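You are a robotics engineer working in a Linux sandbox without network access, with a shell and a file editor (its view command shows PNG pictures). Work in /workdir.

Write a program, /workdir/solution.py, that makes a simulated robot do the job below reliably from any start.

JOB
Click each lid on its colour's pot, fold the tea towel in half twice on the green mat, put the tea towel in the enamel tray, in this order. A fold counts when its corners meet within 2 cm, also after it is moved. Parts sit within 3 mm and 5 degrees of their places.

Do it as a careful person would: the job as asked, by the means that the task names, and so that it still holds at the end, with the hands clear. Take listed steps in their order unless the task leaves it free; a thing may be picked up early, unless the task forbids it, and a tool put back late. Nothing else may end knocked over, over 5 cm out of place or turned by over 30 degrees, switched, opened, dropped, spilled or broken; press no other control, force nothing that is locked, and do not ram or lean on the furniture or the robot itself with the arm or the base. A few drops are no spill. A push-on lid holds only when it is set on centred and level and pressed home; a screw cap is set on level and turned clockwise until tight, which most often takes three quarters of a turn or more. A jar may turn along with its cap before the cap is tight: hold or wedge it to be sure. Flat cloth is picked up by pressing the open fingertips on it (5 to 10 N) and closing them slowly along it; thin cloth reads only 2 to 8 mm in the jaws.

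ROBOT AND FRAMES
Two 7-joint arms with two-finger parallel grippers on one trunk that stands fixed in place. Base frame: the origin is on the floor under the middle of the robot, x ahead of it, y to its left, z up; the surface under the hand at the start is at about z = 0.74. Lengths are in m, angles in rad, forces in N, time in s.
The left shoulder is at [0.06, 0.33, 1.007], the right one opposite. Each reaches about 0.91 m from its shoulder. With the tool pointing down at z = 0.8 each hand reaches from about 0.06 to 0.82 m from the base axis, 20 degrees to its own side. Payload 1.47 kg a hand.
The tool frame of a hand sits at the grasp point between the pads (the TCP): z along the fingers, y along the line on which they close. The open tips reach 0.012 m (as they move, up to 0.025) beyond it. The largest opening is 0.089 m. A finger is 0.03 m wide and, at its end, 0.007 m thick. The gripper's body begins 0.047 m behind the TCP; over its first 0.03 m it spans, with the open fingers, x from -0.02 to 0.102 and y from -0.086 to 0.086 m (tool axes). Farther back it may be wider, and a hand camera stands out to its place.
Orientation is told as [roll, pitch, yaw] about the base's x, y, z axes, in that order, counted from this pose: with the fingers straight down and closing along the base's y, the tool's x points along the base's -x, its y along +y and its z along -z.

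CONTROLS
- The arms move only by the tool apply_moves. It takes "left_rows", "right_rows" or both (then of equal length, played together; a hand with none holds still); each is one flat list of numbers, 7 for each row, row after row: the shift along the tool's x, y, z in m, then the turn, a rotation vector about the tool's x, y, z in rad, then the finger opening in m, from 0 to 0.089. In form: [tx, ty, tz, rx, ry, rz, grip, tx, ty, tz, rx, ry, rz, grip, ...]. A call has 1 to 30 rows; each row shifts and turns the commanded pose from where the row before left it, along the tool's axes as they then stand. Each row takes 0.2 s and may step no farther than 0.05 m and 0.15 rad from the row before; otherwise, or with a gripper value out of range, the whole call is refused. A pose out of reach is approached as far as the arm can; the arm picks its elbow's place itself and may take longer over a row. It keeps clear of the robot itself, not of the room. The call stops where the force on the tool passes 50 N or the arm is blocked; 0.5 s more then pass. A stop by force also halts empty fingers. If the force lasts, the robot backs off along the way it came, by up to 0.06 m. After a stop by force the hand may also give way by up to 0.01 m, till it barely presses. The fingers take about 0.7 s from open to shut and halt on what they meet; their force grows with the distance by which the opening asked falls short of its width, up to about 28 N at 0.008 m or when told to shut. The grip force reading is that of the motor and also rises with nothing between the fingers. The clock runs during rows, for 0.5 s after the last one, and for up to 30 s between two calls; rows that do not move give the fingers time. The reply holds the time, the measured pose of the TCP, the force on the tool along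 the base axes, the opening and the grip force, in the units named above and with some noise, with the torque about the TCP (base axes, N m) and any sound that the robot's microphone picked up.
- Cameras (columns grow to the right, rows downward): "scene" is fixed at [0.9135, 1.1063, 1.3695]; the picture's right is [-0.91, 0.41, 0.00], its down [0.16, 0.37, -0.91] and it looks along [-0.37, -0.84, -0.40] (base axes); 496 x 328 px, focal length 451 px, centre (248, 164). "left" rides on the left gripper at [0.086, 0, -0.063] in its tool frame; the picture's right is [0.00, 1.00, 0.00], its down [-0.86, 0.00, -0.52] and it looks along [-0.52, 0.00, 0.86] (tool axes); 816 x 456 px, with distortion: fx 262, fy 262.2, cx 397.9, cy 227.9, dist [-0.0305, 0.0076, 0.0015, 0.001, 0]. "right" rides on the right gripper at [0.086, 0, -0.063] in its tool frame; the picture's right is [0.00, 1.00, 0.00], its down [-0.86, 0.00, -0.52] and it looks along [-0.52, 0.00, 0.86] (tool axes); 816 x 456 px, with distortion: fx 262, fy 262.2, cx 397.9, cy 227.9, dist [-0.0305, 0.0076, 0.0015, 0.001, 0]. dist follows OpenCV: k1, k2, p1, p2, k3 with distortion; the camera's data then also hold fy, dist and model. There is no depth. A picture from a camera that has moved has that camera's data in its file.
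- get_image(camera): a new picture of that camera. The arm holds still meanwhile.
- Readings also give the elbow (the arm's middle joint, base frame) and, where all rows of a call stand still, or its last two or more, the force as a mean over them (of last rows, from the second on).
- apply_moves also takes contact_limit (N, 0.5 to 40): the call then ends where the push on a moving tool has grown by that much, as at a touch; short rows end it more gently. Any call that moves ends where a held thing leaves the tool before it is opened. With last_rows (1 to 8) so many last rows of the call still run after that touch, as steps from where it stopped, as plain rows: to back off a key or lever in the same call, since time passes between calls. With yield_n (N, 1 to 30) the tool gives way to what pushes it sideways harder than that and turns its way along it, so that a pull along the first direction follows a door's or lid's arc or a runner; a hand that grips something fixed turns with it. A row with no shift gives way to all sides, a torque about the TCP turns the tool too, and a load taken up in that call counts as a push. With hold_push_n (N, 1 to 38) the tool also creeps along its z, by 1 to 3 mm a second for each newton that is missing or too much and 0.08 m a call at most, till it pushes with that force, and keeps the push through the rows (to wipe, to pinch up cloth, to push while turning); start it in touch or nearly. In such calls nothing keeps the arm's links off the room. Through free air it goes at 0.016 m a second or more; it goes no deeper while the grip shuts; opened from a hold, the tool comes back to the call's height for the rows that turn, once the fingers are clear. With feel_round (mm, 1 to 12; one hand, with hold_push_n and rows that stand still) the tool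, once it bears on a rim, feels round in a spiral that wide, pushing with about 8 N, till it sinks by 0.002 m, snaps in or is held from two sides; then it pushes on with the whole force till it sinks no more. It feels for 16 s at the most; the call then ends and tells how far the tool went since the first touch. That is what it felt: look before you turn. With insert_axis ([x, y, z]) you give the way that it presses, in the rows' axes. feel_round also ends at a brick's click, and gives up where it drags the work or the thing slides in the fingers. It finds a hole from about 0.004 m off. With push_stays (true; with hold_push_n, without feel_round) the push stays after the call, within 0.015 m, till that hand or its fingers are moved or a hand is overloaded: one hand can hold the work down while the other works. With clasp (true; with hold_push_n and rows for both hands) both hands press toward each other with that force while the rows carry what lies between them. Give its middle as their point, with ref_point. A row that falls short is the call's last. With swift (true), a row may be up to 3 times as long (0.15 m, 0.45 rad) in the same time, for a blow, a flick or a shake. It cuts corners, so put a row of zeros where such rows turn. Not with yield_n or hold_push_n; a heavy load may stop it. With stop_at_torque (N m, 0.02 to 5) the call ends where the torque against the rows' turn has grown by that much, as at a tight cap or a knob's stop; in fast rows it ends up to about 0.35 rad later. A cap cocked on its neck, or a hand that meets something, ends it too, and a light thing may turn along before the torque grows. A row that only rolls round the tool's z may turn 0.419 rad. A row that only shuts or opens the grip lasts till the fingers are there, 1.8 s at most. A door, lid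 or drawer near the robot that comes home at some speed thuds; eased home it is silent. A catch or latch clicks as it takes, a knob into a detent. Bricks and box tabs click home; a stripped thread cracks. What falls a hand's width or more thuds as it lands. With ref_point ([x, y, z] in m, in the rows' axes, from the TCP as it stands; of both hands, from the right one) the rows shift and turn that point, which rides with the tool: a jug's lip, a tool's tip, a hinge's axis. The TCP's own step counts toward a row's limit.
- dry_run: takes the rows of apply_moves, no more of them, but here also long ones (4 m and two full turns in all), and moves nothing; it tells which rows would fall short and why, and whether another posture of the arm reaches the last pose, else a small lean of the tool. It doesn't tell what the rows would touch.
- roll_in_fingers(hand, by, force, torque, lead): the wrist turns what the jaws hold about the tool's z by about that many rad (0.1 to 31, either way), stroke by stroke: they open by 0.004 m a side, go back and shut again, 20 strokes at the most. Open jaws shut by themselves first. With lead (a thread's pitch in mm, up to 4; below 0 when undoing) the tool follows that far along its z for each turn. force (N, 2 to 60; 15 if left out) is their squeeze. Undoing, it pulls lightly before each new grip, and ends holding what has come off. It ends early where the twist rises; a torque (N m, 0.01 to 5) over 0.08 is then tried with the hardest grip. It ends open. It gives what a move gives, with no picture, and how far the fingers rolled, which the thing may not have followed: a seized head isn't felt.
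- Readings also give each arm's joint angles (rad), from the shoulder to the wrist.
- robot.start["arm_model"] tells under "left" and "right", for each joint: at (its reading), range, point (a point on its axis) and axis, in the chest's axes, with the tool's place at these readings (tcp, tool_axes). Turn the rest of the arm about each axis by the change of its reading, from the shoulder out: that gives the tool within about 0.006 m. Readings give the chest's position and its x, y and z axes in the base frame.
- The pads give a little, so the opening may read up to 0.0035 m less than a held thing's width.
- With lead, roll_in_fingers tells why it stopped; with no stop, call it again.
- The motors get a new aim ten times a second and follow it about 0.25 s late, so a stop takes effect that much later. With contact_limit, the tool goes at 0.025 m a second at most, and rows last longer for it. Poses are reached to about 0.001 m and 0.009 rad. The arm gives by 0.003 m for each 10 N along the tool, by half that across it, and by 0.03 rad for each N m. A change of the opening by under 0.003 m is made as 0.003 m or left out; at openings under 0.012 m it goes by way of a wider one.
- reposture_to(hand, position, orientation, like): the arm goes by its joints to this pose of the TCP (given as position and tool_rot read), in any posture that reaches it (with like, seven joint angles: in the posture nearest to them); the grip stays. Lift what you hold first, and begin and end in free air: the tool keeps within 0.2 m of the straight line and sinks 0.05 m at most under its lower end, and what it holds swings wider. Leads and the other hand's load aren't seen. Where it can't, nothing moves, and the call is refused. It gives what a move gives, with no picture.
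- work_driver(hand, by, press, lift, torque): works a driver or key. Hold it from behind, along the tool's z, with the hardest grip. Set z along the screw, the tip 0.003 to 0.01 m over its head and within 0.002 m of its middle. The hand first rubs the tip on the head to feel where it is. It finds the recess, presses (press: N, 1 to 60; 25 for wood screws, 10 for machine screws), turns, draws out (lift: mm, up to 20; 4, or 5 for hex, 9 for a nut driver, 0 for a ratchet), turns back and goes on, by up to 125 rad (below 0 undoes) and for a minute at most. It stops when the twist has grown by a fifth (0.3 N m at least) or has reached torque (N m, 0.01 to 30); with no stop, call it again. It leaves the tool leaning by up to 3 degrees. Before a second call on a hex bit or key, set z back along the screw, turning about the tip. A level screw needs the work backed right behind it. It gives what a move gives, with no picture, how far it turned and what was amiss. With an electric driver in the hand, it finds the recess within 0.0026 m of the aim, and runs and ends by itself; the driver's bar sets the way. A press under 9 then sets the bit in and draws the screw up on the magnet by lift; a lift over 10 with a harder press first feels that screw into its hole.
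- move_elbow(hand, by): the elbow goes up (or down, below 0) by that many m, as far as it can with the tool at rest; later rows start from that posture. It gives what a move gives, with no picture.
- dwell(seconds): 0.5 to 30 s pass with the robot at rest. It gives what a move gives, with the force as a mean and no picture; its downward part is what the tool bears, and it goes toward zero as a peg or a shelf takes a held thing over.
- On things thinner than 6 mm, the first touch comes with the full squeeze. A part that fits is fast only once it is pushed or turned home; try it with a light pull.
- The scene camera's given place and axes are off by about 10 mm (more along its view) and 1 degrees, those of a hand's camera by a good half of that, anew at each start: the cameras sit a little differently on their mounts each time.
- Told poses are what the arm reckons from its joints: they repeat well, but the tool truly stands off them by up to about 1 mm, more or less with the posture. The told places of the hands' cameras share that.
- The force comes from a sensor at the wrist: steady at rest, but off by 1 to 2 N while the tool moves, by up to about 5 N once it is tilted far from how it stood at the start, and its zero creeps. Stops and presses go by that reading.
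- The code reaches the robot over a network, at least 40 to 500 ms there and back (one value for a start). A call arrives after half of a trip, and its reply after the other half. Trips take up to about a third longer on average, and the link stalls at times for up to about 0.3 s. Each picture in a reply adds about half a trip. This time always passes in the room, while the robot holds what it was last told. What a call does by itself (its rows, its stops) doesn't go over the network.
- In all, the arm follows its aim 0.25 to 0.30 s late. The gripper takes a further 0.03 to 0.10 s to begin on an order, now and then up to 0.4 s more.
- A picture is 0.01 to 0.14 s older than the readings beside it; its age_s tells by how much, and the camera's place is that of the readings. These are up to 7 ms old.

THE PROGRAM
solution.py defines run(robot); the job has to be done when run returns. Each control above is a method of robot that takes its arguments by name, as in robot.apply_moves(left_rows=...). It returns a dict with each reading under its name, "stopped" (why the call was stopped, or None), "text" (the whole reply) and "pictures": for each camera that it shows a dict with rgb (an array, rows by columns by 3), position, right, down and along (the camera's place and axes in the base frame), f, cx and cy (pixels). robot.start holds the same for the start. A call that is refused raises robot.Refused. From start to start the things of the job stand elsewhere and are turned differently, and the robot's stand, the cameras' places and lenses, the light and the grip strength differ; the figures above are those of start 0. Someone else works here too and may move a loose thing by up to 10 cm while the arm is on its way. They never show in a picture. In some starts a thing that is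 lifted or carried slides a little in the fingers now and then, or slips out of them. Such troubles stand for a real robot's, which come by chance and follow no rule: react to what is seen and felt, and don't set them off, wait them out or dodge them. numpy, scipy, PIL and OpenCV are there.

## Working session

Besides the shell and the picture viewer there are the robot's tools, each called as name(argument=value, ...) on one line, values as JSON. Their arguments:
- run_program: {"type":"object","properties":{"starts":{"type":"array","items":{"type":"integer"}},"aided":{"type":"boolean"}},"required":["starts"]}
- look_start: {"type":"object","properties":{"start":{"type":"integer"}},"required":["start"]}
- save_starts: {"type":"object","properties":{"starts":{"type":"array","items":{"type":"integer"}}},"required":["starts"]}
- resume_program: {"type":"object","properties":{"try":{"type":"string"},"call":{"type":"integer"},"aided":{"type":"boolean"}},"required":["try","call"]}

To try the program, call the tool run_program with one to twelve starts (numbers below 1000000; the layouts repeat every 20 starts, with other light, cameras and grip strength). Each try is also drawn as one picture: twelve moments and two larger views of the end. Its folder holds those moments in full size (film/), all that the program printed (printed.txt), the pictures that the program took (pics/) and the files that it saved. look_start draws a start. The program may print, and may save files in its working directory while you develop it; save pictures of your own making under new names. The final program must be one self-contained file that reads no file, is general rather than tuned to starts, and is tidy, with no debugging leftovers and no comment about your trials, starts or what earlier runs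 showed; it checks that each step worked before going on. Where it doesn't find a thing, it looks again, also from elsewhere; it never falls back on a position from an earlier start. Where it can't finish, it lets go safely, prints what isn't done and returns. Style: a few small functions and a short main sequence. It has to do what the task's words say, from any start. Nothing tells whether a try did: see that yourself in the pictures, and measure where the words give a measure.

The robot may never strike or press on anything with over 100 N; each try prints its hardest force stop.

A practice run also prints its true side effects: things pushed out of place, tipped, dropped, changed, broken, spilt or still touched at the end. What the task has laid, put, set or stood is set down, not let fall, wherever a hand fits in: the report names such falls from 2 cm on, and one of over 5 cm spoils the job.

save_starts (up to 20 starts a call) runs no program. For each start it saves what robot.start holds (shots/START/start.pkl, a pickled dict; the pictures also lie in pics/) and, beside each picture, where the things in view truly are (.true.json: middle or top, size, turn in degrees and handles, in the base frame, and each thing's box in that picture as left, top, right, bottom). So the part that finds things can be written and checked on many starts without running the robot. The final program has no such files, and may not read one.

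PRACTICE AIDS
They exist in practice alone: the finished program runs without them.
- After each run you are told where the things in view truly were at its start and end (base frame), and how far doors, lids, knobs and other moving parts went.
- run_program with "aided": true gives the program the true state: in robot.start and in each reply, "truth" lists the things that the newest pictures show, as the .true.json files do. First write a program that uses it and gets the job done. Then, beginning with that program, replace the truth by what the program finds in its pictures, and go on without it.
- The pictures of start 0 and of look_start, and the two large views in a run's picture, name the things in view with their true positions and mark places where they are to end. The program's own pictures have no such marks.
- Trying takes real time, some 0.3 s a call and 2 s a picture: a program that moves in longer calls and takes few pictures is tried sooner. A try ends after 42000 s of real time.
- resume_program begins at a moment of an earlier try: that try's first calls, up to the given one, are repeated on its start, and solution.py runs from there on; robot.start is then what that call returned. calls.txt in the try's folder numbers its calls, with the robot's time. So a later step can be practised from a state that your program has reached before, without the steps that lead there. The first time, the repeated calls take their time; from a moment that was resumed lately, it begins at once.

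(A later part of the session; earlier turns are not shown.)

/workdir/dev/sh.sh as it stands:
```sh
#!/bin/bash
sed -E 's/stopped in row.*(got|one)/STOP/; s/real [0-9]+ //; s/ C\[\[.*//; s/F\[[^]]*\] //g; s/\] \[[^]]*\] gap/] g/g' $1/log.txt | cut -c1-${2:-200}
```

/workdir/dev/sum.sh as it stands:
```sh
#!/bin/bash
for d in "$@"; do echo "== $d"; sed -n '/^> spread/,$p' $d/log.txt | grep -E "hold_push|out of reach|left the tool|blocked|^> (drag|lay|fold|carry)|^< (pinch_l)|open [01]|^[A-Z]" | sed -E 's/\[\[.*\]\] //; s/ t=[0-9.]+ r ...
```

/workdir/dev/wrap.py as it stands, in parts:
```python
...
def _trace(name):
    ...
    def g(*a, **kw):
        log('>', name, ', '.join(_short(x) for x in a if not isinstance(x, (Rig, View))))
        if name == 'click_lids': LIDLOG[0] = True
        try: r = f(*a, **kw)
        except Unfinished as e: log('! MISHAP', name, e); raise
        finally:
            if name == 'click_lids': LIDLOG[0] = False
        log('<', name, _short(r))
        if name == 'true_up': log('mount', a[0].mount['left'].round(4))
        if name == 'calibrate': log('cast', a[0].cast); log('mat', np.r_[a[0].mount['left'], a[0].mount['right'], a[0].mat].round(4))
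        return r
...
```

run_program(starts=[180,181,182,183,185,186,187,189,191,194,197,198], aided=true)

```text
start 180: the program ran to its end; ended at 304 s after 133 calls; force stops 0; side effects: none; picture: runs/083_start180/film.png
truly, at the start (base frame, m): pot lid middle [0.307, 0.209, 0.757], turned -90.0 degrees; pot lid middle [0.296, 0.409, 0.757], turned -54.0 degrees; pot lid middle [0.307, 0.147, 0.757], turned -90.0 degrees; pot lid middle [0.307, 0.27, 0.757], turned -90.0 degrees; pot lid middle [0.307, 0.332, 0.757], turned -90.0 degrees; tea towel middle [0.379, -0.346, 0.761], its own corners [[0.412, -0.306, 0.741], [0.424, -0.482, 0.745], [0.39, -0.353, 0.796], [0.312, -0.227, 0.741]], 25% lying open; green mat top [0.5, -0.22, 0.74], turned 90.0 degrees; enamel tray top [0.55, 0.27, 0.753], turned -90.0 degrees; finger paint set middle [0.385, 0.27, 0.769], turned -90.0 degrees; finger paint board middle [0.475, 0.27, 0.744], turned -90.0 degrees; enamel tray middle [0.55, 0.27, 0.761], turned -90.0 degrees
truly, at the end (base frame, m): pot lid middle [0.307, 0.209, 0.757], turned -90.0 degrees; pot lid middle [0.296, 0.409, 0.757], turned -54.0 degrees; pot lid middle [0.307, 0.147, 0.757], turned -90.0 degrees; pot lid middle [0.307, 0.27, 0.757], turned -90.0 degrees; pot lid middle [0.307, 0.332, 0.757], turned -90.0 degrees; tea towel middle [0.549, 0.299, 0.758], its own corners [[0.472, 0.398, 0.755], [0.469, 0.388, 0.754], [0.476, 0.408, 0.755], [0.472, 0.398, 0.761]], 25% lying open; green mat top [0.5, -0.22, 0.74], turned 90.0 degrees; enamel tray top [0.55, 0.27, 0.753], turned -90.0 degrees; finger paint set middle [0.385, 0.27, 0.769], turned -90.0 degrees; finger paint board middle [0.475, 0.27, 0.744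], turned -90.0 degrees; enamel tray middle [0.55, 0.27, 0.761], turned -90.0 degrees; drying rack middle [0.58, 0.615, 0.754], turned -90.0 degrees

start 181: the program ran to its end; ended at 337 s after 134 calls; force stops 0; side effects: none; picture: runs/083_start181/film.png
truly, at the start (base frame, m): pot lid middle [0.407, 0.208, 0.757], turned -90.0 degrees; pot lid middle [0.39, 0.431, 0.754], turned 35.0 degrees; pot lid middle [0.364, 0.133, 0.754], turned 26.0 degrees; pot lid middle [0.407, 0.27, 0.757], turned -90.0 degrees; pot lid middle [0.407, 0.332, 0.757], turned -90.0 degrees; tea towel middle [0.472, -0.37, 0.763], its own corners [[0.468, -0.334, 0.741], [0.554, -0.488, 0.745], [0.518, -0.411, 0.796], [0.357, -0.278, 0.743]], 25% lying open; green mat top [0.6, -0.22, 0.74], turned 90.0 degrees; enamel tray top [0.65, 0.27, 0.753], turned -90.0 degrees; finger paint set middle [0.485, 0.27, 0.769], turned -90.0 degrees; finger paint board middle [0.575, 0.27, 0.744], turned -90.0 degrees; enamel tray middle [0.65, 0.27, 0.761], turned -90.0 degrees
truly, at the end (base frame, m): pot lid middle [0.407, 0.208, 0.757], turned -90.0 degrees; pot lid middle [0.39, 0.431, 0.754], turned 35.0 degrees; pot lid middle [0.364, 0.133, 0.754], turned 26.0 degrees; pot lid middle [0.407, 0.27, 0.757], turned -90.0 degrees; pot lid middle [0.407, 0.332, 0.757], turned -90.0 degrees; tea towel middle [0.517, -0.204, 0.741], its own corners [[0.361, -0.003, 0.742], [0.381, -0.414, 0.741], [0.681, -0.412, 0.748], [0.651, 0.011, 0.756]], 98% lying open; green mat top [0.6, -0.22, 0.74], turned 90.0 degrees; enamel tray top [0.65, 0.27, 0.753], turned -90.0 degrees; finger paint set middle [0.485, 0.27, 0.769], turned -90.0 degrees; finger paint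 board middle [0.575, 0.27, 0.744], turned -90.0 degrees; enamel tray middle [0.65, 0.27, 0.761], turned -90.0 degrees
Not done: fold the tea towel twice and put it in the tray (the towel could not be spread out).

start 182: the program ran to its end; ended at 281 s after 131 calls; force stops 0; side effects: none; picture: runs/083_start182/film.png
truly, at the start (base frame, m): pot lid middle [0.307, 0.158, 0.757], turned -90.0 degrees; pot lid middle [0.283, 0.376, 0.754], turned -48.0 degrees; pot lid middle [0.307, 0.097, 0.757], turned -90.0 degrees; pot lid middle [0.307, 0.22, 0.757], turned -90.0 degrees; pot lid middle [0.307, 0.282, 0.757], turned -90.0 degrees; tea towel middle [0.378, -0.464, 0.759], its own corners [[0.398, -0.409, 0.741], [0.494, -0.561, 0.746], [0.417, -0.503, 0.782], [0.236, -0.368, 0.741]], 30% lying open; green mat top [0.5, -0.27, 0.74], turned 90.0 degrees; enamel tray top [0.55, 0.22, 0.753], turned -90.0 degrees; finger paint set middle [0.385, 0.22, 0.769], turned -90.0 degrees; finger paint board middle [0.475, 0.22, 0.744], turned -90.0 degrees; enamel tray middle [0.55, 0.22, 0.761], turned -90.0 degrees
truly, at the end (base frame, m): pot lid middle [0.307, 0.158, 0.757], turned -90.0 degrees; pot lid middle [0.283, 0.376, 0.754], turned -48.0 degrees; pot lid middle [0.307, 0.097, 0.757], turned -90.0 degrees; pot lid middle [0.307, 0.22, 0.757], turned -90.0 degrees; pot lid middle [0.307, 0.282, 0.757], turned -90.0 degrees; tea towel middle [0.563, -0.247, 0.743], its own corners [[0.652, -0.454, 0.771], [0.632, -0.045, 0.743], [0.426, -0.022, 0.742], [0.42, -0.457, 0.744]], 80% lying open; green mat top [0.5, -0.27, 0.74], turned 90.0 degrees; enamel tray top [0.55, 0.22, 0.753], turned -90.0 degrees; enamel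 tray middle [0.55, 0.22, 0.761], turned -90.0 degrees; finger paint board middle [0.475, 0.22, 0.744], turned -90.0 degrees; finger paint set middle [0.385, 0.22, 0.769], turned -90.0 degrees
Not done: fold the tea towel twice and put it in the tray (the towel could not be spread out).

start 183: the program ran to its end; ended at 344 s after 156 calls; force stops 0; side effects: none; picture: runs/083_start183/film.png
truly, at the start (base frame, m): pot lid middle [0.357, 0.209, 0.757], turned -90.0 degrees; pot lid middle [0.337, 0.433, 0.754], turned 119.0 degrees; pot lid middle [0.324, 0.128, 0.755], turned -28.0 degrees; pot lid middle [0.357, 0.27, 0.757], turned -90.0 degrees; pot lid middle [0.357, 0.332, 0.757], turned -90.0 degrees; tea towel middle [0.414, -0.411, 0.76], its own corners [[0.416, -0.376, 0.741], [0.51, -0.512, 0.744], [0.457, -0.446, 0.791], [0.299, -0.308, 0.741]], 28% lying open; green mat top [0.55, -0.22, 0.74], turned 90.0 degrees; enamel tray top [0.6, 0.27, 0.753], turned -90.0 degrees; finger paint set middle [0.435, 0.27, 0.769], turned -90.0 degrees; finger paint board middle [0.525, 0.27, 0.744], turned -90.0 degrees; enamel tray middle [0.6, 0.27, 0.761], turned -90.0 degrees; drying rack middle [0.63, 0.615, 0.754], turned -90.0 degrees
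truly, at the end (base frame, m): pot lid middle [0.357, 0.209, 0.757], turned -90.0 degrees; pot lid middle [0.337, 0.433, 0.754], turned 119.0 degrees; pot lid middle [0.324, 0.128, 0.755], turned -28.0 degrees; pot lid middle [0.357, 0.27, 0.757], turned -90.0 degrees; pot lid middle [0.357, 0.332, 0.757], turned -90.0 degrees; tea towel middle [0.594, 0.272, 0.759], its own corners [[0.533, 0.374, 0.762], [0.519, 0.376, 0.754], [0.52, 0.375, 0.762], [0.523, 0.373, 0.763]], 25% lying open; green mat top [0.55, -0.22, 0.74], turned 90.0 degrees; enamel tray top [0.6, 0.27, 0.753], turned -90.0 degrees; finger paint set middle [0.435, 0.27, 0.769], turned -90.0 degrees; finger paint board middle [0.525, 0.27, 0.744], turned -90.0 degrees; enamel tray middle [0.6, 0.27, 0.761], turned -90.0 degrees; drying rack middle [0.63, 0.615, 0.754], turned -90.0 degrees

start 185: the program ran to its end; ended at 262 s after 105 calls; force stops 0; side effects: none; picture: runs/083_start185/film.png
truly, at the start (base frame, m): pot lid middle [0.357, 0.259, 0.757], turned -90.0 degrees; pot lid middle [0.332, 0.445, 0.757], turned 28.0 degrees; pot lid middle [0.363, 0.15, 0.754], turned 25.0 degrees; pot lid middle [0.357, 0.32, 0.757], turned -90.0 degrees; pot lid middle [0.357, 0.382, 0.757], turned -90.0 degrees; tea towel middle [0.393, -0.35, 0.759], its own corners [[0.399, -0.3, 0.741], [0.481, -0.451, 0.743], [0.429, -0.399, 0.791], [0.298, -0.243, 0.741]], 29% lying open; green mat top [0.55, -0.17, 0.74], turned 90.0 degrees; enamel tray top [0.6, 0.32, 0.753], turned -90.0 degrees; finger paint set middle [0.435, 0.32, 0.769], turned -90.0 degrees; finger paint board middle [0.525, 0.32, 0.744], turned -90.0 degrees; enamel tray middle [0.6, 0.32,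 0.761], turned -90.0 degrees
truly, at the end (base frame, m): pot lid middle [0.357, 0.259, 0.757], turned -90.0 degrees; pot lid middle [0.332, 0.445, 0.757], turned 28.0 degrees; pot lid middle [0.363, 0.15, 0.754], turned 25.0 degrees; pot lid middle [0.357, 0.32, 0.757], turned -90.0 degrees; pot lid middle [0.357, 0.382, 0.757], turned -90.0 degrees; tea towel middle [0.502, -0.202, 0.747], its own corners [[0.543, -0.009, 0.741], [0.405, -0.201, 0.75], [0.455, -0.47, 0.747], [0.393, -0.139, 0.745]], 47% lying open; green mat top [0.55, -0.17, 0.74], turned 90.0 degrees; enamel tray top [0.6, 0.32, 0.753], turned -90.0 degrees; finger paint set middle [0.435, 0.32, 0.769], turned -90.0 degrees; finger paint board middle [0.525, 0.32, 0.744], turned -90.0 degrees; enamel tray middle [0.6, 0.32, 0.761], turned -90.0 degrees
Not done: fold the tea towel twice and put it in the tray (the towel could not be spread out).

start 186: the program ran to its end; ended at 430 s after 203 calls; force stops 0; side effects: none; picture: runs/083_start186/film.png
truly, at the start (base frame, m): pot lid middle [0.307, 0.308, 0.757], turned -90.0 degrees; pot lid middle [0.292, 0.534, 0.755], turned 75.0 degrees; pot lid middle [0.32, 0.232, 0.757], turned 96.0 degrees; pot lid middle [0.307, 0.37, 0.757], turned -90.0 degrees; pot lid middle [0.293, 0.451, 0.757], turned 31.0 degrees; tea towel middle [0.357, -0.312, 0.76], its own corners [[0.37, -0.263, 0.741], [0.459, -0.404, 0.742], [0.392, -0.336, 0.8], [0.237, -0.236, 0.741]], 29% lying open; green mat top [0.5, -0.12, 0.74], turned 90.0 degrees; enamel tray top [0.55, 0.37, 0.753], turned -90.0 degrees; finger paint set middle [0.385, 0.37, 0.769], turned -90.0 degrees; finger paint board middle [0.475, 0.37,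 0.744], turned -90.0 degrees; enamel tray middle [0.55, 0.37, 0.761], turned -90.0 degrees
truly, at the end (base frame, m): pot lid middle [0.307, 0.308, 0.757], turned -90.0 degrees; pot lid middle [0.292, 0.534, 0.755], turned 75.0 degrees; pot lid middle [0.32, 0.232, 0.757], turned 96.0 degrees; pot lid middle [0.307, 0.37, 0.757], turned -90.0 degrees; pot lid middle [0.293, 0.451, 0.757], turned 31.0 degrees; tea towel middle [0.554, 0.371, 0.758], its own corners [[0.476, 0.472, 0.757], [0.475, 0.465, 0.755], [0.476, 0.474, 0.756], [0.481, 0.469, 0.763]], 26% lying open; green mat top [0.5, -0.12, 0.74], turned 90.0 degrees; enamel tray top [0.55, 0.37, 0.753], turned -90.0 degrees; finger paint set middle [0.385, 0.37, 0.769], turned -90.0 degrees; finger paint board middle [0.475, 0.37, 0.744], turned -90.0 degrees; enamel tray middle [0.55, 0.37, 0.761], turned -90.0 degrees; drying rack middle [0.58, 0.715, 0.754], turned -90.0 degrees

start 187: the program ran to its end; ended at 276 s after 101 calls; force stops 0; side effects: none; picture: runs/083_start187/film.png
truly, at the start (base frame, m): pot lid middle [0.457, 0.258, 0.757], turned -90.0 degrees; pot lid middle [0.457, 0.443, 0.757], turned -90.0 degrees; pot lid middle [0.426, 0.163, 0.753], turned -18.0 degrees; pot lid middle [0.457, 0.32, 0.757], turned -90.0 degrees; pot lid middle [0.457, 0.382, 0.757], turned -90.0 degrees; tea towel middle [0.53, -0.377, 0.761], its own corners [[0.554, -0.338, 0.741], [0.603, -0.498, 0.742], [0.552, -0.426, 0.784], [0.441, -0.274, 0.741]], 25% lying open; green mat top [0.65, -0.17, 0.74], turned 90.0 degrees; enamel tray top [0.7, 0.32, 0.753], turned -90.0 degrees; finger paint set middle [0.535, 0.32, 0.769], turned -90.0 degrees; finger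 paint board middle [0.625, 0.32, 0.744], turned -90.0 degrees
truly, at the end (base frame, m): pot lid middle [0.457, 0.258, 0.757], turned -90.0 degrees; pot lid middle [0.457, 0.443, 0.757], turned -90.0 degrees; pot lid middle [0.426, 0.163, 0.753], turned -18.0 degrees; pot lid middle [0.457, 0.32, 0.757], turned -90.0 degrees; pot lid middle [0.457, 0.382, 0.757], turned -90.0 degrees; tea towel middle [0.604, -0.144, 0.745], its own corners [[0.668, 0.074, 0.777], [0.464, -0.241, 0.77], [0.691, -0.403, 0.756], [0.483, -0.041, 0.742]], 54% lying open; green mat top [0.65, -0.17, 0.74], turned 90.0 degrees; enamel tray top [0.7, 0.32, 0.753], turned -90.0 degrees; enamel tray middle [0.7, 0.32, 0.761], turned -90.0 degrees; finger paint board middle [0.625, 0.32, 0.744], turned -90.0 degrees; finger paint set middle [0.535, 0.32, 0.769], turned -90.0 degrees
Not done: fold the tea towel twice and put it in the tray (the towel could not be spread out).

start 189: the program ran to its end; ended at 270 s after 98 calls; force stops 0; side effects: none; picture: runs/083_start189/film.png
truly, at the start (base frame, m): pot lid middle [0.407, 0.109, 0.757], turned -90.0 degrees; pot lid middle [0.407, 0.293, 0.757], turned -90.0 degrees; pot lid middle [0.382, 0.009, 0.754], turned -22.0 degrees; pot lid middle [0.407, 0.17, 0.757], turned -90.0 degrees; pot lid middle [0.407, 0.232, 0.757], turned -90.0 degrees; tea towel middle [0.476, -0.511, 0.762], its own corners [[0.499, -0.46, 0.741], [0.525, -0.644, 0.743], [0.503, -0.571, 0.791], [0.409, -0.383, 0.741]], 27% lying open; green mat top [0.6, -0.32, 0.74], turned 90.0 degrees; enamel tray top [0.65, 0.17, 0.753], turned -90.0 degrees; finger paint set middle [0.485, 0.17, 0.769], turned -90.0 degrees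; finger paint board middle [0.575, 0.17, 0.744], turned -90.0 degrees; enamel tray middle [0.65, 0.17, 0.761], turned -90.0 degrees
truly, at the end (base frame, m): pot lid middle [0.407, 0.109, 0.757], turned -90.0 degrees; pot lid middle [0.407, 0.293, 0.757], turned -90.0 degrees; pot lid middle [0.382, 0.009, 0.754], turned -22.0 degrees; pot lid middle [0.407, 0.17, 0.757], turned -90.0 degrees; pot lid middle [0.407, 0.232, 0.757], turned -90.0 degrees; tea towel middle [0.487, -0.389, 0.75], its own corners [[0.574, -0.177, 0.746], [0.578, -0.438, 0.756], [0.49, -0.595, 0.746], [0.45, -0.295, 0.748]], 37% lying open; green mat top [0.6, -0.32, 0.74], turned 90.0 degrees; enamel tray top [0.65, 0.17, 0.753], turned -90.0 degrees; finger paint set middle [0.485, 0.17, 0.769], turned -90.0 degrees; finger paint board middle [0.575, 0.17, 0.744], turned -90.0 degrees; enamel tray middle [0.65, 0.17, 0.761], turned -90.0 degrees
Not done: fold the tea towel twice and put it in the tray (the towel could not be spread out).

start 191: the program ran to its end; ended at 330 s after 144 calls; force stops 0; side effects: none; picture: runs/083_start191/film.png
truly, at the start (base frame, m): pot lid middle [0.357, 0.308, 0.757], turned -90.0 degrees; pot lid middle [0.315, 0.496, 0.754], turned -57.0 degrees; pot lid middle [0.318, 0.23, 0.755], turned -134.0 degrees; pot lid middle [0.357, 0.37, 0.757], turned -90.0 degrees; pot lid middle [0.357, 0.432, 0.757], turned -90.0 degrees; tea towel middle [0.414, -0.301, 0.761], its own corners [[0.448, -0.252, 0.741], [0.478, -0.428, 0.743], [0.387, -0.431, 0.749], [0.339, -0.18, 0.741]], 31% lying open; green mat top [0.55, -0.12, 0.74], turned 90.0 degrees; enamel tray top [0.6, 0.37, 0.753], turned -90.0 degrees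; finger paint set middle [0.435, 0.37, 0.769], turned -90.0 degrees; finger paint board middle [0.525, 0.37, 0.744], turned -90.0 degrees; enamel tray middle [0.6, 0.37, 0.761], turned -90.0 degrees
truly, at the end (base frame, m): pot lid middle [0.357, 0.308, 0.757], turned -90.0 degrees; pot lid middle [0.315, 0.496, 0.754], turned -57.0 degrees; pot lid middle [0.318, 0.23, 0.755], turned -134.0 degrees; pot lid middle [0.357, 0.37, 0.757], turned -90.0 degrees; pot lid middle [0.357, 0.432, 0.757], turned -90.0 degrees; tea towel middle [0.425, -0.165, 0.745], its own corners [[0.503, -0.063, 0.75], [0.499, -0.058, 0.749], [0.495, -0.053, 0.741], [0.493, -0.075, 0.76]], 27% lying open; green mat top [0.55, -0.12, 0.74], turned 90.0 degrees; enamel tray top [0.6, 0.37, 0.753], turned -90.0 degrees; finger paint set middle [0.435, 0.37, 0.769], turned -90.0 degrees; finger paint board middle [0.525, 0.37, 0.744], turned -90.0 degrees; enamel tray middle [0.6, 0.37, 0.761], turned -90.0 degrees
Not done: fold the tea towel twice and put it in the tray (the ends of the second fold do not meet).

start 194: the program ran to its end; ended at 313 s after 133 calls; force stops 0; side effects: none; picture: runs/083_start194/film.png
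truly, at the start (base frame, m): pot lid middle [0.557, 0.258, 0.757], turned -90.0 degrees; pot lid middle [0.554, 0.477, 0.757], turned 95.0 degrees; pot lid middle [0.557, 0.197, 0.757], turned -90.0 degrees; pot lid middle [0.557, 0.32, 0.757], turned -90.0 degrees; pot lid middle [0.557, 0.382, 0.757], turned -90.0 degrees; tea towel middle [0.632, -0.327, 0.759], its own corners [[0.641, -0.279, 0.741], [0.734, -0.42, 0.744], [0.678, -0.372, 0.801], [0.514, -0.228, 0.741]], 30% lying open; green mat top [0.75, -0.17, 0.74], turned 90.0 degrees; enamel tray top [0.8, 0.32, 0.753], turned -90.0 degrees; finger paint set middle [0.635, 0.32, 0.769], turned -90.0 degrees
truly, at the end (base frame, m): pot lid middle [0.557, 0.258, 0.757], turned -90.0 degrees; pot lid middle [0.554, 0.477, 0.757], turned 95.0 degrees; pot lid middle [0.557, 0.197, 0.757], turned -90.0 degrees; pot lid middle [0.557, 0.32, 0.757], turned -90.0 degrees; pot lid middle [0.557, 0.382, 0.757], turned -90.0 degrees; tea towel middle [0.796, 0.319, 0.758], its own corners [[0.718, 0.419, 0.76], [0.715, 0.41, 0.755], [0.715, 0.419, 0.754], [0.722, 0.421, 0.764]], 26% lying open; green mat top [0.75, -0.17, 0.74], turned 90.0 degrees; enamel tray top [0.8, 0.32, 0.753], turned -90.0 degrees; finger paint set middle [0.635, 0.32, 0.769], turned -90.0 degrees; finger paint board middle [0.725, 0.32, 0.744], turned -90.0 degrees; enamel tray middle [0.8, 0.32, 0.761], turned -90.0 degrees; drying rack middle [0.83, 0.665, 0.754], turned -90.0 degrees

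start 197: the program ran to its end; ended at 318 s after 142 calls; force stops 0; side effects: none; picture: runs/083_start197/film.png
truly, at the start (base frame, m): pot lid middle [0.257, 0.208, 0.757], turned -90.0 degrees; pot lid middle [0.261, 0.44, 0.754], turned -105.0 degrees; pot lid middle [0.247, 0.117, 0.757], turned 129.0 degrees; pot lid middle [0.257, 0.27, 0.757], turned -90.0 degrees; pot lid middle [0.257, 0.332, 0.757], turned -90.0 degrees; tea towel middle [0.331, -0.399, 0.759], its own corners [[0.322, -0.362, 0.741], [0.451, -0.472, 0.743], [0.372, -0.424, 0.793], [0.21, -0.346, 0.741]], 25% lying open; green mat top [0.45, -0.22, 0.74], turned 90.0 degrees; enamel tray top [0.5, 0.27, 0.753], turned -90.0 degrees; enamel tray middle [0.5, 0.27, 0.761], turned -90.0 degrees; finger paint board middle [0.425, 0.27, 0.744], turned -90.0 degrees; finger paint set middle [0.335, 0.27, 0.769], turned -90.0 degrees; drying rack middle [0.53, 0.615, 0.754], turned -90.0 degrees
truly, at the end (base frame, m): pot lid middle [0.257, 0.208, 0.757], turned -90.0 degrees; pot lid middle [0.261, 0.44, 0.754], turned -105.0 degrees; pot lid middle [0.247, 0.117, 0.757], turned 129.0 degrees; pot lid middle [0.257, 0.27, 0.757], turned -90.0 degrees; pot lid middle [0.257, 0.332, 0.757], turned -90.0 degrees; tea towel middle [0.504, 0.279, 0.763], its own corners [[0.436, 0.348, 0.76], [0.427, 0.374, 0.754], [0.431, 0.372, 0.76], [0.433, 0.355, 0.759]], 23% lying open; green mat top [0.45, -0.22, 0.74], turned 90.0 degrees; enamel tray top [0.5, 0.27, 0.753], turned -90.0 degrees; finger paint set middle [0.335, 0.27, 0.769], turned -90.0 degrees; finger paint board middle [0.425, 0.27, 0.744], turned -90.0 degrees; enamel tray middle [0.5, 0.27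, 0.761], turned -90.0 degrees; drying rack middle [0.53, 0.615, 0.754], turned -90.0 degrees
Not done: fold the tea towel twice and put it in the tray (the towel does not lie folded within the tray).

start 198: the program ran to its end; ended at 263 s after 126 calls; force stops 0; side effects: none; picture: runs/083_start198/film.png
truly, at the start (base frame, m): pot lid middle [0.307, 0.308, 0.757], turned -90.0 degrees; pot lid middle [0.277, 0.537, 0.753], turned -146.0 degrees; pot lid middle [0.3, 0.203, 0.755], turned 114.0 degrees; pot lid middle [0.307, 0.37, 0.757], turned -90.0 degrees; pot lid middle [0.307, 0.432, 0.757], turned -90.0 degrees; tea towel middle [0.359, -0.274, 0.76], its own corners [[0.36, -0.244, 0.746], [0.451, -0.369, 0.744], [0.39, -0.311, 0.795], [0.26, -0.183, 0.741]], 25% lying open; green mat top [0.5, -0.12, 0.74], turned 90.0 degrees; enamel tray top [0.55, 0.37, 0.753], turned -90.0 degrees
truly, at the end (base frame, m): pot lid middle [0.3, 0.203, 0.755], turned 114.0 degrees; tea towel middle [0.485, -0.194, 0.75], its own corners [[0.502, 0.026, 0.741], [0.486, -0.307, 0.745], [0.509, -0.349, 0.75], [0.459, -0.004, 0.741]], 39% lying open; green mat top [0.5, -0.12, 0.74], turned 90.0 degrees; enamel tray top [0.55, 0.37, 0.753], turned -90.0 degrees; finger paint set middle [0.385, 0.37, 0.769], turned -90.0 degrees; finger paint board middle [0.475, 0.37, 0.744], turned -90.0 degrees; enamel tray middle [0.55, 0.37, 0.761], turned -90.0 degrees
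Not done: fold the tea towel twice and put it in the tray (the towel could not be spread out).
```

```bash
cd /workdir; for d in runs/083_*; do echo "== $d"; grep -E "^> (drag_out|lay_out|smoothed|fetch|fold_first)|^< (smoothed|smooth |corner_close_up|lay_out)|MISHAP" $d/log.txt | sed -E 's/^> drag_out.*/D/; s/^> lay_out [0-9.]*, [0-9.]*, (-?1)/L\1/; s/^< lay_out True//; s/^< lay_out False/(lost)/; s/^> smoothed.*/S{/; s/^< smoothed None/}no/; s/^< smoothed.*/}ok/; s/^< smooth True/t/; s/^< smooth False/f/; s/^< corner_close_up \(\[.*\], (-?[0-9.]+)\)/\1/; s/^> fold_first.*/FOLD/; s/^! MISHAP/!/' | tr '\n' ' '; echo; done
```

```text
== runs/083_start180
D L1  L1  L-1  S{ 0.0037 0.0025 t 0.0013 0.0029 t }ok FOLD L-1  
== runs/083_start181
D L1  L1  L-1 (lost) L1  L-1  S{ 0.0039 -0.0207 t 0.0000 0.0000 t 0.0023 t }no L1  L-1  ! spread the towel could not be spread out 
== runs/083_start182
D L1  L1 (lost) L1 (lost) D L1  L1  S{ 0.0012 -0.0252 t -0.0008 0.0100 -0.0002 t -0.0133 t }no L1  ! spread the towel could not be spread out 
== runs/083_start183
D L1  L1  L-1  S{ 0.0021 -0.0005 t 0.0129 0.0009 0.0124 0.0075 0.0075 0.0045 t }ok FOLD L-1  
== runs/083_start185
D L1  L1  L1  D L1  L1  L1  D ! spread the towel could not be spread out 
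== runs/083_start186
D L1  L1  L-1  S{ -0.0001 0.0015 t 0.0040 0.0125 0.0134 0.0106 0.0094 0.0102 f }no L1  L-1  S{ 0.0029 -0.0015 t 0.0052 0.0062 0.0046 0.0067 0.0047 t }ok FOLD L-1  
== runs/083_start187
D D D L1  L1  L1  D L1  L1  ! spread the towel could not be spread out 
== runs/083_start189
D D L1 (lost) D D L1  L1  L1  D ! spread the towel could not be spread out 
== runs/083_start191
D L1  L1  L-1 (lost) D L1  S{ 0.0030 0.0014 t 0.0102 -0.0043 0.0088 0.0072 0.0042 t }ok FOLD L-1  ! fold_second the ends of the second fold do not meet 
== runs/083_start194
D L1  L1  L-1 (lost) S{ 0.0009 0.0039 t -0.0143 -0.0134 t }ok FOLD L-1  
== runs/083_start197
D L1  L1  L-1  S{ 0.0022 0.0093 0.0025 t 0.0010 0.0025 t }ok FOLD L-1  ! lay_in_tray the towel does not lie folded within the tray 
== runs/083_start198
D L1  L1  L-1  S{ -0.0180 -0.0014 t 0.0009 -0.0028 t -0.0168 t }no L1  L-1 (lost) L-1 (lost) D ! spread the towel could not be spread out 
```

```bash
cd /workdir; python3 dev/cv.py runs/083_start{180,183,186,191,194,197}; cat dev/rounds.py
```

```text
== runs/083_start180 [3, 0, 1, 2]
  flat z [2 9 1 1] edges [310, 427, 310, 436]
  fold_first     L F-N ( -2, -3,  8)  R F-N (  2,  5,  1) z [ 7 15  4  3]
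  slide_to_edge  L F-N ( -2, -3,  8)  R F-N (  2,  2, 10) z [  7  15   0 -10]
  take_overhang  L F-N ( -2, -4,  8)  R F-N (  3,  4, -3) z [ 7 15  7 10]
  turn_over_end  ( -2, -4,  9) ( -5, -9, 10) (-10, -5, 14) z0 3 max 17
  fold_second    ( -2, -4,  9) ( -5, -9, 10) (-10, -5, 14) z0 3 max 17
  slide_to_edge  ( -3, -1,  9) ( -9,  2, 13) ( -5,  6, 16) z0 -3 max 17
  take_overhang  ( -2,  1,  3) ( -8,  1,  4) ( -6,  3,  4) z0 22 max 9
  hand_over      ( -8, -7,  0) (-60,-21,-17) (-66,-16,-12) z0 287 max 68
  lower_into     (  0,  0, -6) ( -3,-10, -7) (  4, 10, -6) z0 21 max 21
  lay_in_tray    (  0,  0, -6) ( -3,-10, -7) (  4, 10, -6) z0 21 max 21
== runs/083_start183 [0, 3, 2, 1]
  flat z [1 9 3 6] edges [312, 434, 313, 433]
  fold_first     L F-N (  6, -1,  9)  R F-N (  3,  1, 11) z [ 2 11 13  2]
  slide_to_edge  L F-N (  6, -1,  9)  R F-N (  3, -2, 10) z [ 2 11  4 -6]
  take_overhang  L F-N (  5, -1,  9)  R F-N (  6,  4, 11) z [ 2 11 20  9]
  turn_over_end  (  6,  1,  1) (  4, -1,  3) (  0, -2, 10) z0 1 max 11
  fold_second    (  6,  1,  1) (  4, -1,  3) (  0, -2, 10) z0 1 max 11
  slide_to_edge  (  1, -6, -1) ( -2, -6,  2) ( -3, -3, 10) z0 -5 max 12
  take_overhang  (  0, -6,  8) ( -3, -6, 10) ( -6, -7, 12) z0 20 max 15
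  hand_over      (  5, -1, -2) (  2, -1,  2) ( -7,-20,  3) z0 287 max 23
  lower_into     (-10, -1,  1) (-13,  1,  0) (-14,  2, -8) z0 22 max 16
  lay_in_tray    (-10, -1,  1) (-13,  1,  0) (-14,  2, -8) z0 22 max 16
== runs/083_start186 [3, 0, 1, 2]
  flat z [2 6 5 1] edges [314, 434, 312, 434]
  fold_first     L F-N (  1,  2,  9)  R F-N (  5,  3, -1) z [ 6 15  6  7]
  slide_to_edge  L F-N (  1,  2,  9)  R F-N (  5,  3,  3) z [ 6 15  5  2]
  take_overhang  L F-N (  2,  2,  9)  R F-N (  5,  1, -1) z [ 5 14 14 15]
  turn_over_end  (  2,  3,  5) (  0, -2,  6) ( -4,  0,  6) z0 1 max 7
  fold_second    (  2,  3,  5) (  0, -2,  6) ( -4,  0,  6) z0 1 max 7
  slide_to_edge  (  3, -4,  6) ( -3, -3,  8) ( -2,  2,  9) z0 -6 max 9
  take_overhang  (  1, -3,  5) ( -4, -4,  7) ( -3, -3,  7) z0 22 max 9
  hand_over      (  0, -2,  5) (  1, -6, -1) ( -1, -5, -1) z0 290 max 7
  lower_into     ( -5,  3, -6) ( -6, -4, -8) ( -5,  5, -7) z0 23 max 10
  lay_in_tray    ( -5,  3, -6) ( -6, -4, -8) ( -5,  5, -7) z0 23 max 10
== runs/083_start191 [2, 1, 0, 3]
  flat z [ 5 10  6  6] edges [311, 431, 311, 433]
  fold_first     L F-N (  3, -6, 10)  R F-N (  8, -4,  0) z [ 1 11  4  4]
  slide_to_edge  L F-N (  3, -7, 10)  R F-N (  9, -5,  3) z [ 1 11  1 -2]
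  take_overhang  L F-N (  3, -6, 10)  R F-N ( 10, -3, 10) z [ 1 11 11  1]
  turn_over_end  (  4, -5,  8) (  8,-10,  9) ( -2,-22, 19) z0 1 max 29
  MISHAP fold_second the ends of the second fold do not meet (  4, -5,  8) (  8,-10,  9) ( -2,-22, 19) z0 1 max 29
== runs/083_start194 [3, 0, 1, 2]
  flat z [2 1 2 1] edges [314, 429, 311, 435]
  fold_first     L F-N (  2, -5,  5)  R F-N ( -2, -1,  4) z [ 7 12  6  2]
  slide_to_edge  L F-N (  2, -5,  5)  R F-N ( -1, -1,  4) z [ 7 12  0 -4]
  take_overhang  L F-N (  2, -6,  5)  R F-N ( -2,  0,  1) z [ 7 12 13 12]
  turn_over_end  (  3, -6,  7) ( -2,-13, 12) ( -1,-14, 13) z0 2 max 19
  fold_second    (  3, -6,  7) ( -2,-13, 12) ( -1,-14, 13) z0 2 max 19
  slide_to_edge  ( -5, -4,  4) (-13, -2, 14) (-13, -2, 16) z0 -7 max 20
  take_overhang  ( -6, -2,  4) (-13, -2,  5) (-15, -3,  7) z0 24 max 16
  hand_over      (  2, -4, -1) (  1,-21,-12) (  1,-22, -9) z0 293 max 24
  lower_into     ( -4, -2, -4) ( -7,-11, -9) ( -7, -2,-10) z0 24 max 15
  lay_in_tray    ( -4, -2, -4) ( -7,-11, -9) ( -7, -2,-10) z0 24 max 15
== runs/083_start197 [0, 3, 2, 1]
  flat z [1 5 3 4] edges [285, 433, 315, 428]
  fold_first     L F-N (  4, -2, 11)  R F-N (  2, -3,  5) z [ 8 19  6  1]
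  slide_to_edge  L F-N (  5, -3, 11)  R F-N (  3, -4,  6) z [ 8 19 -2 -8]
  take_overhang  L F-N (  4, -3, 11)  R F-N (  5,  1, 14) z [ 8 19 22  8]
  turn_over_end  (  5,  0,  2) (  4,  2,  2) (  1, -6, 15) z0 1 max 16
  fold_second    (  5,  0,  2) (  4,  2,  2) (  1, -6, 15) z0 1 max 16
  slide_to_edge  (  0, -6, -1) (  2, -5,  0) ( -6, -5, 16) z0 -5 max 18
  take_overhang  ( -1, -6,  7) (  1, -6, 10) (-10, -6, 12) z0 18 max 16
  hand_over      (-16,  0, -3) (-20,  2,  9) (-32, 13, -4) z0 249 max 34
  lower_into     ( -3,  7, -1) ( -5, 24,  0) ( -9, 26, -6) z0 20 max 28
  MISHAP lay_in_tray the towel does not lie folded within the tray ( -3,  7, -1) ( -5, 24,  0) ( -9, 26, -6) z0 20 max 28
import sys
exec(open('/workdir/dev/p0.py').read())
def rounds(d):
    L=open('/workdir/runs/%s/log.txt'%d).read().split('\n'); out=[]; on=False
    for l in L:
        if l.startswith('> spread'): on=2
        if l.startswith(('< spread','L FLAT','UNFIN','! MISHAP spread')): break
        m=re.search(r'shot(\d+)_right',l)
        if on>1 and m: out.append([int(m.group(1)),''])
        elif on and out and l[:2] in('> ','< '):
            w=l.split()
            if w[1]=='lay_out': out[-1][1]+=('L'+w[-1]) if l[0]=='>' else ('' if w[2]=='True' else 'x')
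            elif l[0]=='>' and w[1] in('drag_out','smooth'): out[-1][1]+=w[1][0].upper()
            elif l[0]=='<' and w[1]=='pinch_tips' and w[2]!='True': out[-1][1]+='m'
    return out
if __name__=='__main__':
    ims=[];labs=[]
    for d in sys.argv[3:]:
        mat=rig_of(d)[2]
        for n,act in rounds(d):
            v,C=shot(d,n); o=towel_outline(v,mat,MAT_HALF+0.1,TABLE+0.003,mat)
            c=(o.max(0)+o.min(0))/2 if len(o) else mat; half=np.array([0.22,0.29]); cell=float(sys.argv[2])
            im=plan(v,c,half,TABLE+0.003,cell,[] if C is None else [(p,k) for p,k in zip(C,COL)])
            if len(o):
                f=tips(o,v); p=best_pair(o,f)
                for t in f:
                    i=(c+half-t.place)/cell; cv2.circle(im,(int(i[1]),int(i[0])),7,(255,255,255) if p and any(t is q for q in p.values()) else (0,0,0),1)
                    if t.clean>0.3: j=i-t.long_edge*0.05/cell; cv2.line(im,(int(i[1]),int(i[0])),(int(j[1]),int(j[0])),(255,0,255),1)
            ims.append(im); labs.append('%s/%d %s %.2f'%(d.split('start')[1],n,act,area(o)/LONG/SHORT if len(o) else 0))
    sheet(ims,int(sys.argv[1]),1.0,labs)
```

```bash
cd /workdir; for s in 181 182 189 191 194 198; do echo "== $s"; dev/sh.sh runs/083_start$s 230 | grep -B7 "^< lay_out False" | cut -c1-250; done
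```

```text
== 181
  #48 t=117.5 l [0.3521, -0.0694, 0.766] g 0.0024 21.7 r [0.4419, -0.4572, 0.7659] g 0.0000 18.1 {'hold_push_n': 7}  D[286, 189, 398, 401, 506, 412] Z[5, 10, 0, 1]
  #49 t=119.2 r [0.4432, -0.4494, 0.8264] g 0.0452 0.1   D[286, 205, 398, 411, 524, 411] Z[5, 10, 1, 1]
  #50 t=121.1 r [0.4438, -0.4499, 0.7708] g 0.0452 0.1   D[286, 205, 398, 411, 524, 411] Z[5, 10, 1, 1]
  #51 t=130.4 r [0.4452, -0.4471, 0.7663] g 0.0060 4.4 {'hold_push_n': 7}  D[281, 184, 398, 391, 497, 409] Z[5, 9, 0, 1]
< pinch_tips True
> lay_out 0.2830, 0.0100, -1
  #52 t=132.2 l [0.3579, -0.0628, 0.8659] g 0.0024 21.3 r [0.4414, -0.4425, 0.8672] g 0.0000 17.7  STOP D[279, 211, 398, 397, 526, 386] Z[5, 9, 1, 98]
< lay_out False
== 182
> pinch_tips {left: (661, [0.3545, -0.1831], [0.9855, -0.1694], 0.8399, 0.9088, [0.6085, -0.7936]), right: (240, [0.611, -0.5159], [0.0496, 0.9988], 1.0000, 0.0512, [-0.544, 0.8391])}, -0.6566
  #36 t=66.4 l [0.3793, -0.1871, 0.8318] g 0.0448 0.0 r [0.6133, -0.4915, 0.8316] g 0.0448 0.1   D[304, 257, 416, 403, 187, 489] Z[1, 22, 1, 1]
  #37 t=68.6 l [0.3771, -0.1881, 0.7691] g 0.0448 0.0 r [0.6108, -0.4936, 0.7698] g 0.0448 0.0   D[304, 243, 404, 403, 187, 485] Z[1, 25, 1, 1]
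  #38 t=77.7 l [0.3798, -0.1904, 0.7674] g 0.0019 27.7 r [0.6131, -0.4901, 0.7668] g 0.0059 3.8 {'hold_push_n': 7}  D[283, 233, 377, 404, 186, 463] Z[0, 24, 1, 1]
< pinch_tips True
> lay_out 0.2830, 0.0100, 1
  #39 t=80.0 l [0.398, -0.1322, 0.9651] g 0.0000 21.0 r [0.5203, -0.4645, 0.9682] g 0.0030 27.2  STOP D[300, 240, 371, 408, 250, 442] Z[1, 225, 1, 1]
< lay_out False
--
> pinch_tips {left: (379, [0.6034, -0.0958], [-0.6032, -0.7976], 0.5094, 0.5503, [0.1532, -0.9882]), right: (133, [0.4229, -0.4564], [0.9457, 0.325], 0.8674, 0.0000, [0.8992, -0.4376])}, 0.4641
  #45 t=89.2 l [0.5896, -0.1159, 0.8334] g 0.0448 0.1 r [0.4472, -0.4479, 0.8309] g 0.0448 0.1   D[300, 60, 226, 407, 250, 355] Z[1, 28, 1, 1]
  #46 t=91.4 l [0.5873, -0.1137, 0.7667] g 0.0448 0.0 r [0.4454, -0.4487, 0.7696] g 0.0448 0.0   D[300, 60, 227, 408, 250, 356] Z[1, 28, 1, 1]
  #47 t=99.6 l [0.5879, -0.1161, 0.7674] g 0.0059 3.4 r [0.4484, -0.4485, 0.7675] g 0.0078 6.8 {'hold_push_n': 7}  D[271, 45, 237, 387, 267, 344] Z[1, 16, 1, 0]
< pinch_tips True
> lay_out 0.2830, 0.0100, 1
  #48 t=101.6 l [0.569, -0.1096, 0.8712] g 0.0033 27.9 r [0.4445, -0.4459, 0.8722] g 0.0000 21.8  STOP D[249, 47, 232, 357, 266, 310] Z[1, 15, 1, 98]
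< lay_out False
== 189
> pinch_tips {left: (490, [0.3516, -0.283], [0.8157, -0.5784], 0.2986, 0.0047, [-0.3819, -0.9242]), right: (184, [0.4734, -0.632], [-0.0511, 0.9987], 0.3520, 0.2989, [-0.8181, 0.575])}, -0.3359
  #35 t=76.6 l [0.3712, -0.2961, 0.83] g 0.0451 0.0 r [0.4729, -0.6068, 0.8304] g 0.0451 0.1   D[142, 122, 290, 271, 184, 336] Z[15, 1, 1, 1]
  #36 t=78.2 l [0.3708, -0.2977, 0.7713] g 0.0451 0.0 r [0.4713, -0.6074, 0.7689] g 0.0451 0.0   D[142, 122, 290, 269, 184, 333] Z[15, 1, 1, 1]
  #37 t=87.3 l [0.371, -0.2992, 0.7669] g 0.0067 3.4 r [0.4737, -0.6067, 0.7667] g 0.0036 20.4 {'hold_push_n': 7}  D[137, 125, 300, 271, 193, 338] Z[14, 1, 1, 13]
< pinch_tips True
> lay_out 0.2830, 0.0100, 1
  #38 t=88.8 l [0.3712, -0.2961, 0.8411] g 0.0000 14.6 r [0.4709, -0.6053, 0.8452] g 0.0036 20.8  STOP D[146, 142, 303, 272, 195, 332] Z[11, 71, 1, 2]
< lay_out False
== 191
  #52 t=126.1 r [0.4582, -0.2848, 0.8259] g 0.0444 0.0   D[167, 212, 365, 411, 435, 426] Z[2, 22, 1, 0]
  #53 t=127.6 r [0.4599, -0.2835, 0.77] g 0.0444 0.1   D[167, 212, 365, 411, 435, 426] Z[2, 22, 1, 0]
  #54 t=132.1 r [0.4615, -0.2837, 0.7664] g 0.0016 22.6 {'hold_push_n': 7}  D[167, 189, 365, 392, 411, 425] Z[2, 24, 0, 0]
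< pinch_tips True
> lay_out 0.2830, 0.0100, -1
  #55 t=135.4 l [0.4194, 0.0891, 1.1085] g 0.0024 27.4 r [0.4199, -0.2863, 1.1093] g 0.0016 22.6   D[253, 268, 420, 391, 486, 475] Z[88, 66, 334, 337]
  #56 t=137.5 r [0.4194, -0.3087, 1.1097] g 0.0000 13.6 {'contact_limit': 2} STOP D[260, 81, 280, 354, 282, 349] Z[122, 6, 1, 337]
< lay_out False
== 194
  #50 t=112.3 r [0.6785, -0.3767, 0.7721] g 0.0452 0.1   D[226, 176, 402, 410, 472, 432] Z[8, 18, 1, 0]
  #51 t=116.5 r [0.6811, -0.3775, 0.7663] g 0.0013 28.0 {'hold_push_n': 7}  D[226, 157, 403, 394, 449, 432] Z[8, 18, 1, 0]
< pinch_tips True
> lay_out 0.2830, 0.0100, -1
  #52 t=119.5 l [0.5719, 0.0382, 1.1087] g 0.0023 28.4 r [0.5705, -0.3345, 1.1085] g 0.0013 28.2   D[258, 261, 422, 399, 493, 476] Z[85, 88, 338, 339]
  #53 t=121.5 r [0.5705, -0.3539, 1.1078] g 0.0013 27.9 {'contact_limit': 2} STOP D[257, 260, 420, 412, 492, 486] Z[82, 87, 338, 338]
  #54 t=125.9 l [0.5454, 0.041, 0.7742] g 0.0023 28.4 r [0.5468, -0.3397, 0.7747] g 0.0000 20.5  STOP D[291, 303, 423, 416, 527, 501] Z[8, 13, 1, 4]
< lay_out False
== 198
> pinch_tips {left: (510, [0.4131, 0.1559], [0.6053, -0.796], 0.8176, 0.8291, [-0.0948, -0.9955]), right: (1, [0.3445, -0.2706], [0.7942, 0.6076], 0.9163, 0.9173, [0.0865, 0.9963])}, 0.1596
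  #101 t=203.1 l [0.4274, 0.1366, 0.8296] g 0.0456 0.1 r [0.3641, -0.2548, 0.8312] g 0.0449 0.1   D[243, 305, 434, 396, 522, 468] Z[1, 8, 14, 2]
  #102 t=204.6 l [0.4273, 0.1374, 0.7698] g 0.0456 0.0 r [0.3631, -0.2558, 0.7702] g 0.0449 0.1   D[243, 304, 434, 396, 522, 467] Z[1, 8, 14, 2]
  #103 t=213.9 l [0.4286, 0.1349, 0.7667] g 0.0066 2.5 r [0.3664, -0.2535, 0.7656] g 0.0023 27.7 {'hold_push_n': 7}  D[237, 280, 400, 376, 505, 422] Z[0, 2, 12, 2]
< pinch_tips True
> lay_out 0.2830, 0.0100, -1
  #104 t=215.1 l [0.4282, 0.1365, 0.8282] g 0.0000 17.1 r [0.3641, -0.255, 0.8272] g 0.0023 28.2  STOP D[255, 276, 399, 382, 523, 412] Z[1, 63, 11, 2]
< lay_out False
--
> pinch_tips {left: (575, [0.3944, 0.1297], [0.6342, -0.7731], 0.6415, 0.7521, [-0.1615, -0.9869]), right: (123, [0.4373, -0.306], [0.7065, 0.7077], 0.4669, 0.0000, [0.9888, -0.1491])}, -0.0981
  #110 t=223.0 l [0.408, 0.1128, 0.8287] g 0.0449 0.1 r [0.4538, -0.2875, 0.8317] g 0.0456 0.0   D[258, 174, 411, 382, 519, 367] Z[1, 5, 11, 2]
  #111 t=224.5 l [0.4106, 0.1103, 0.7697] g 0.0449 0.0 r [0.4531, -0.2891, 0.7691] g 0.0456 0.0   D[258, 181, 411, 382, 519, 372] Z[1, 8, 11, 2]
  #112 t=233.6 l [0.4116, 0.1099, 0.7661] g 0.0012 24.7 r [0.4559, -0.2888, 0.7681] g 0.0070 6.2 {'hold_push_n': 7}  D[224, 179, 393, 377, 495, 364] Z[1, 7, 11, 2]
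< pinch_tips True
> lay_out 0.2830, 0.0100, -1
  #113 t=236.6 l [0.4195, 0.092, 1.1096] g 0.0000 16.4 r [0.4183, -0.2943, 1.1093] g 0.0027 28.0  STOP D[172, 179, 349, 250, 339, 341] Z[15, 347, 244, 11]
< lay_out False
```

```bash
cd /workdir; python3 dev/rounds.py 9 0.0027 083_start185 083_start187 083_start189 083_start198 083_start181 083_start182
```

```text
(no output)
```

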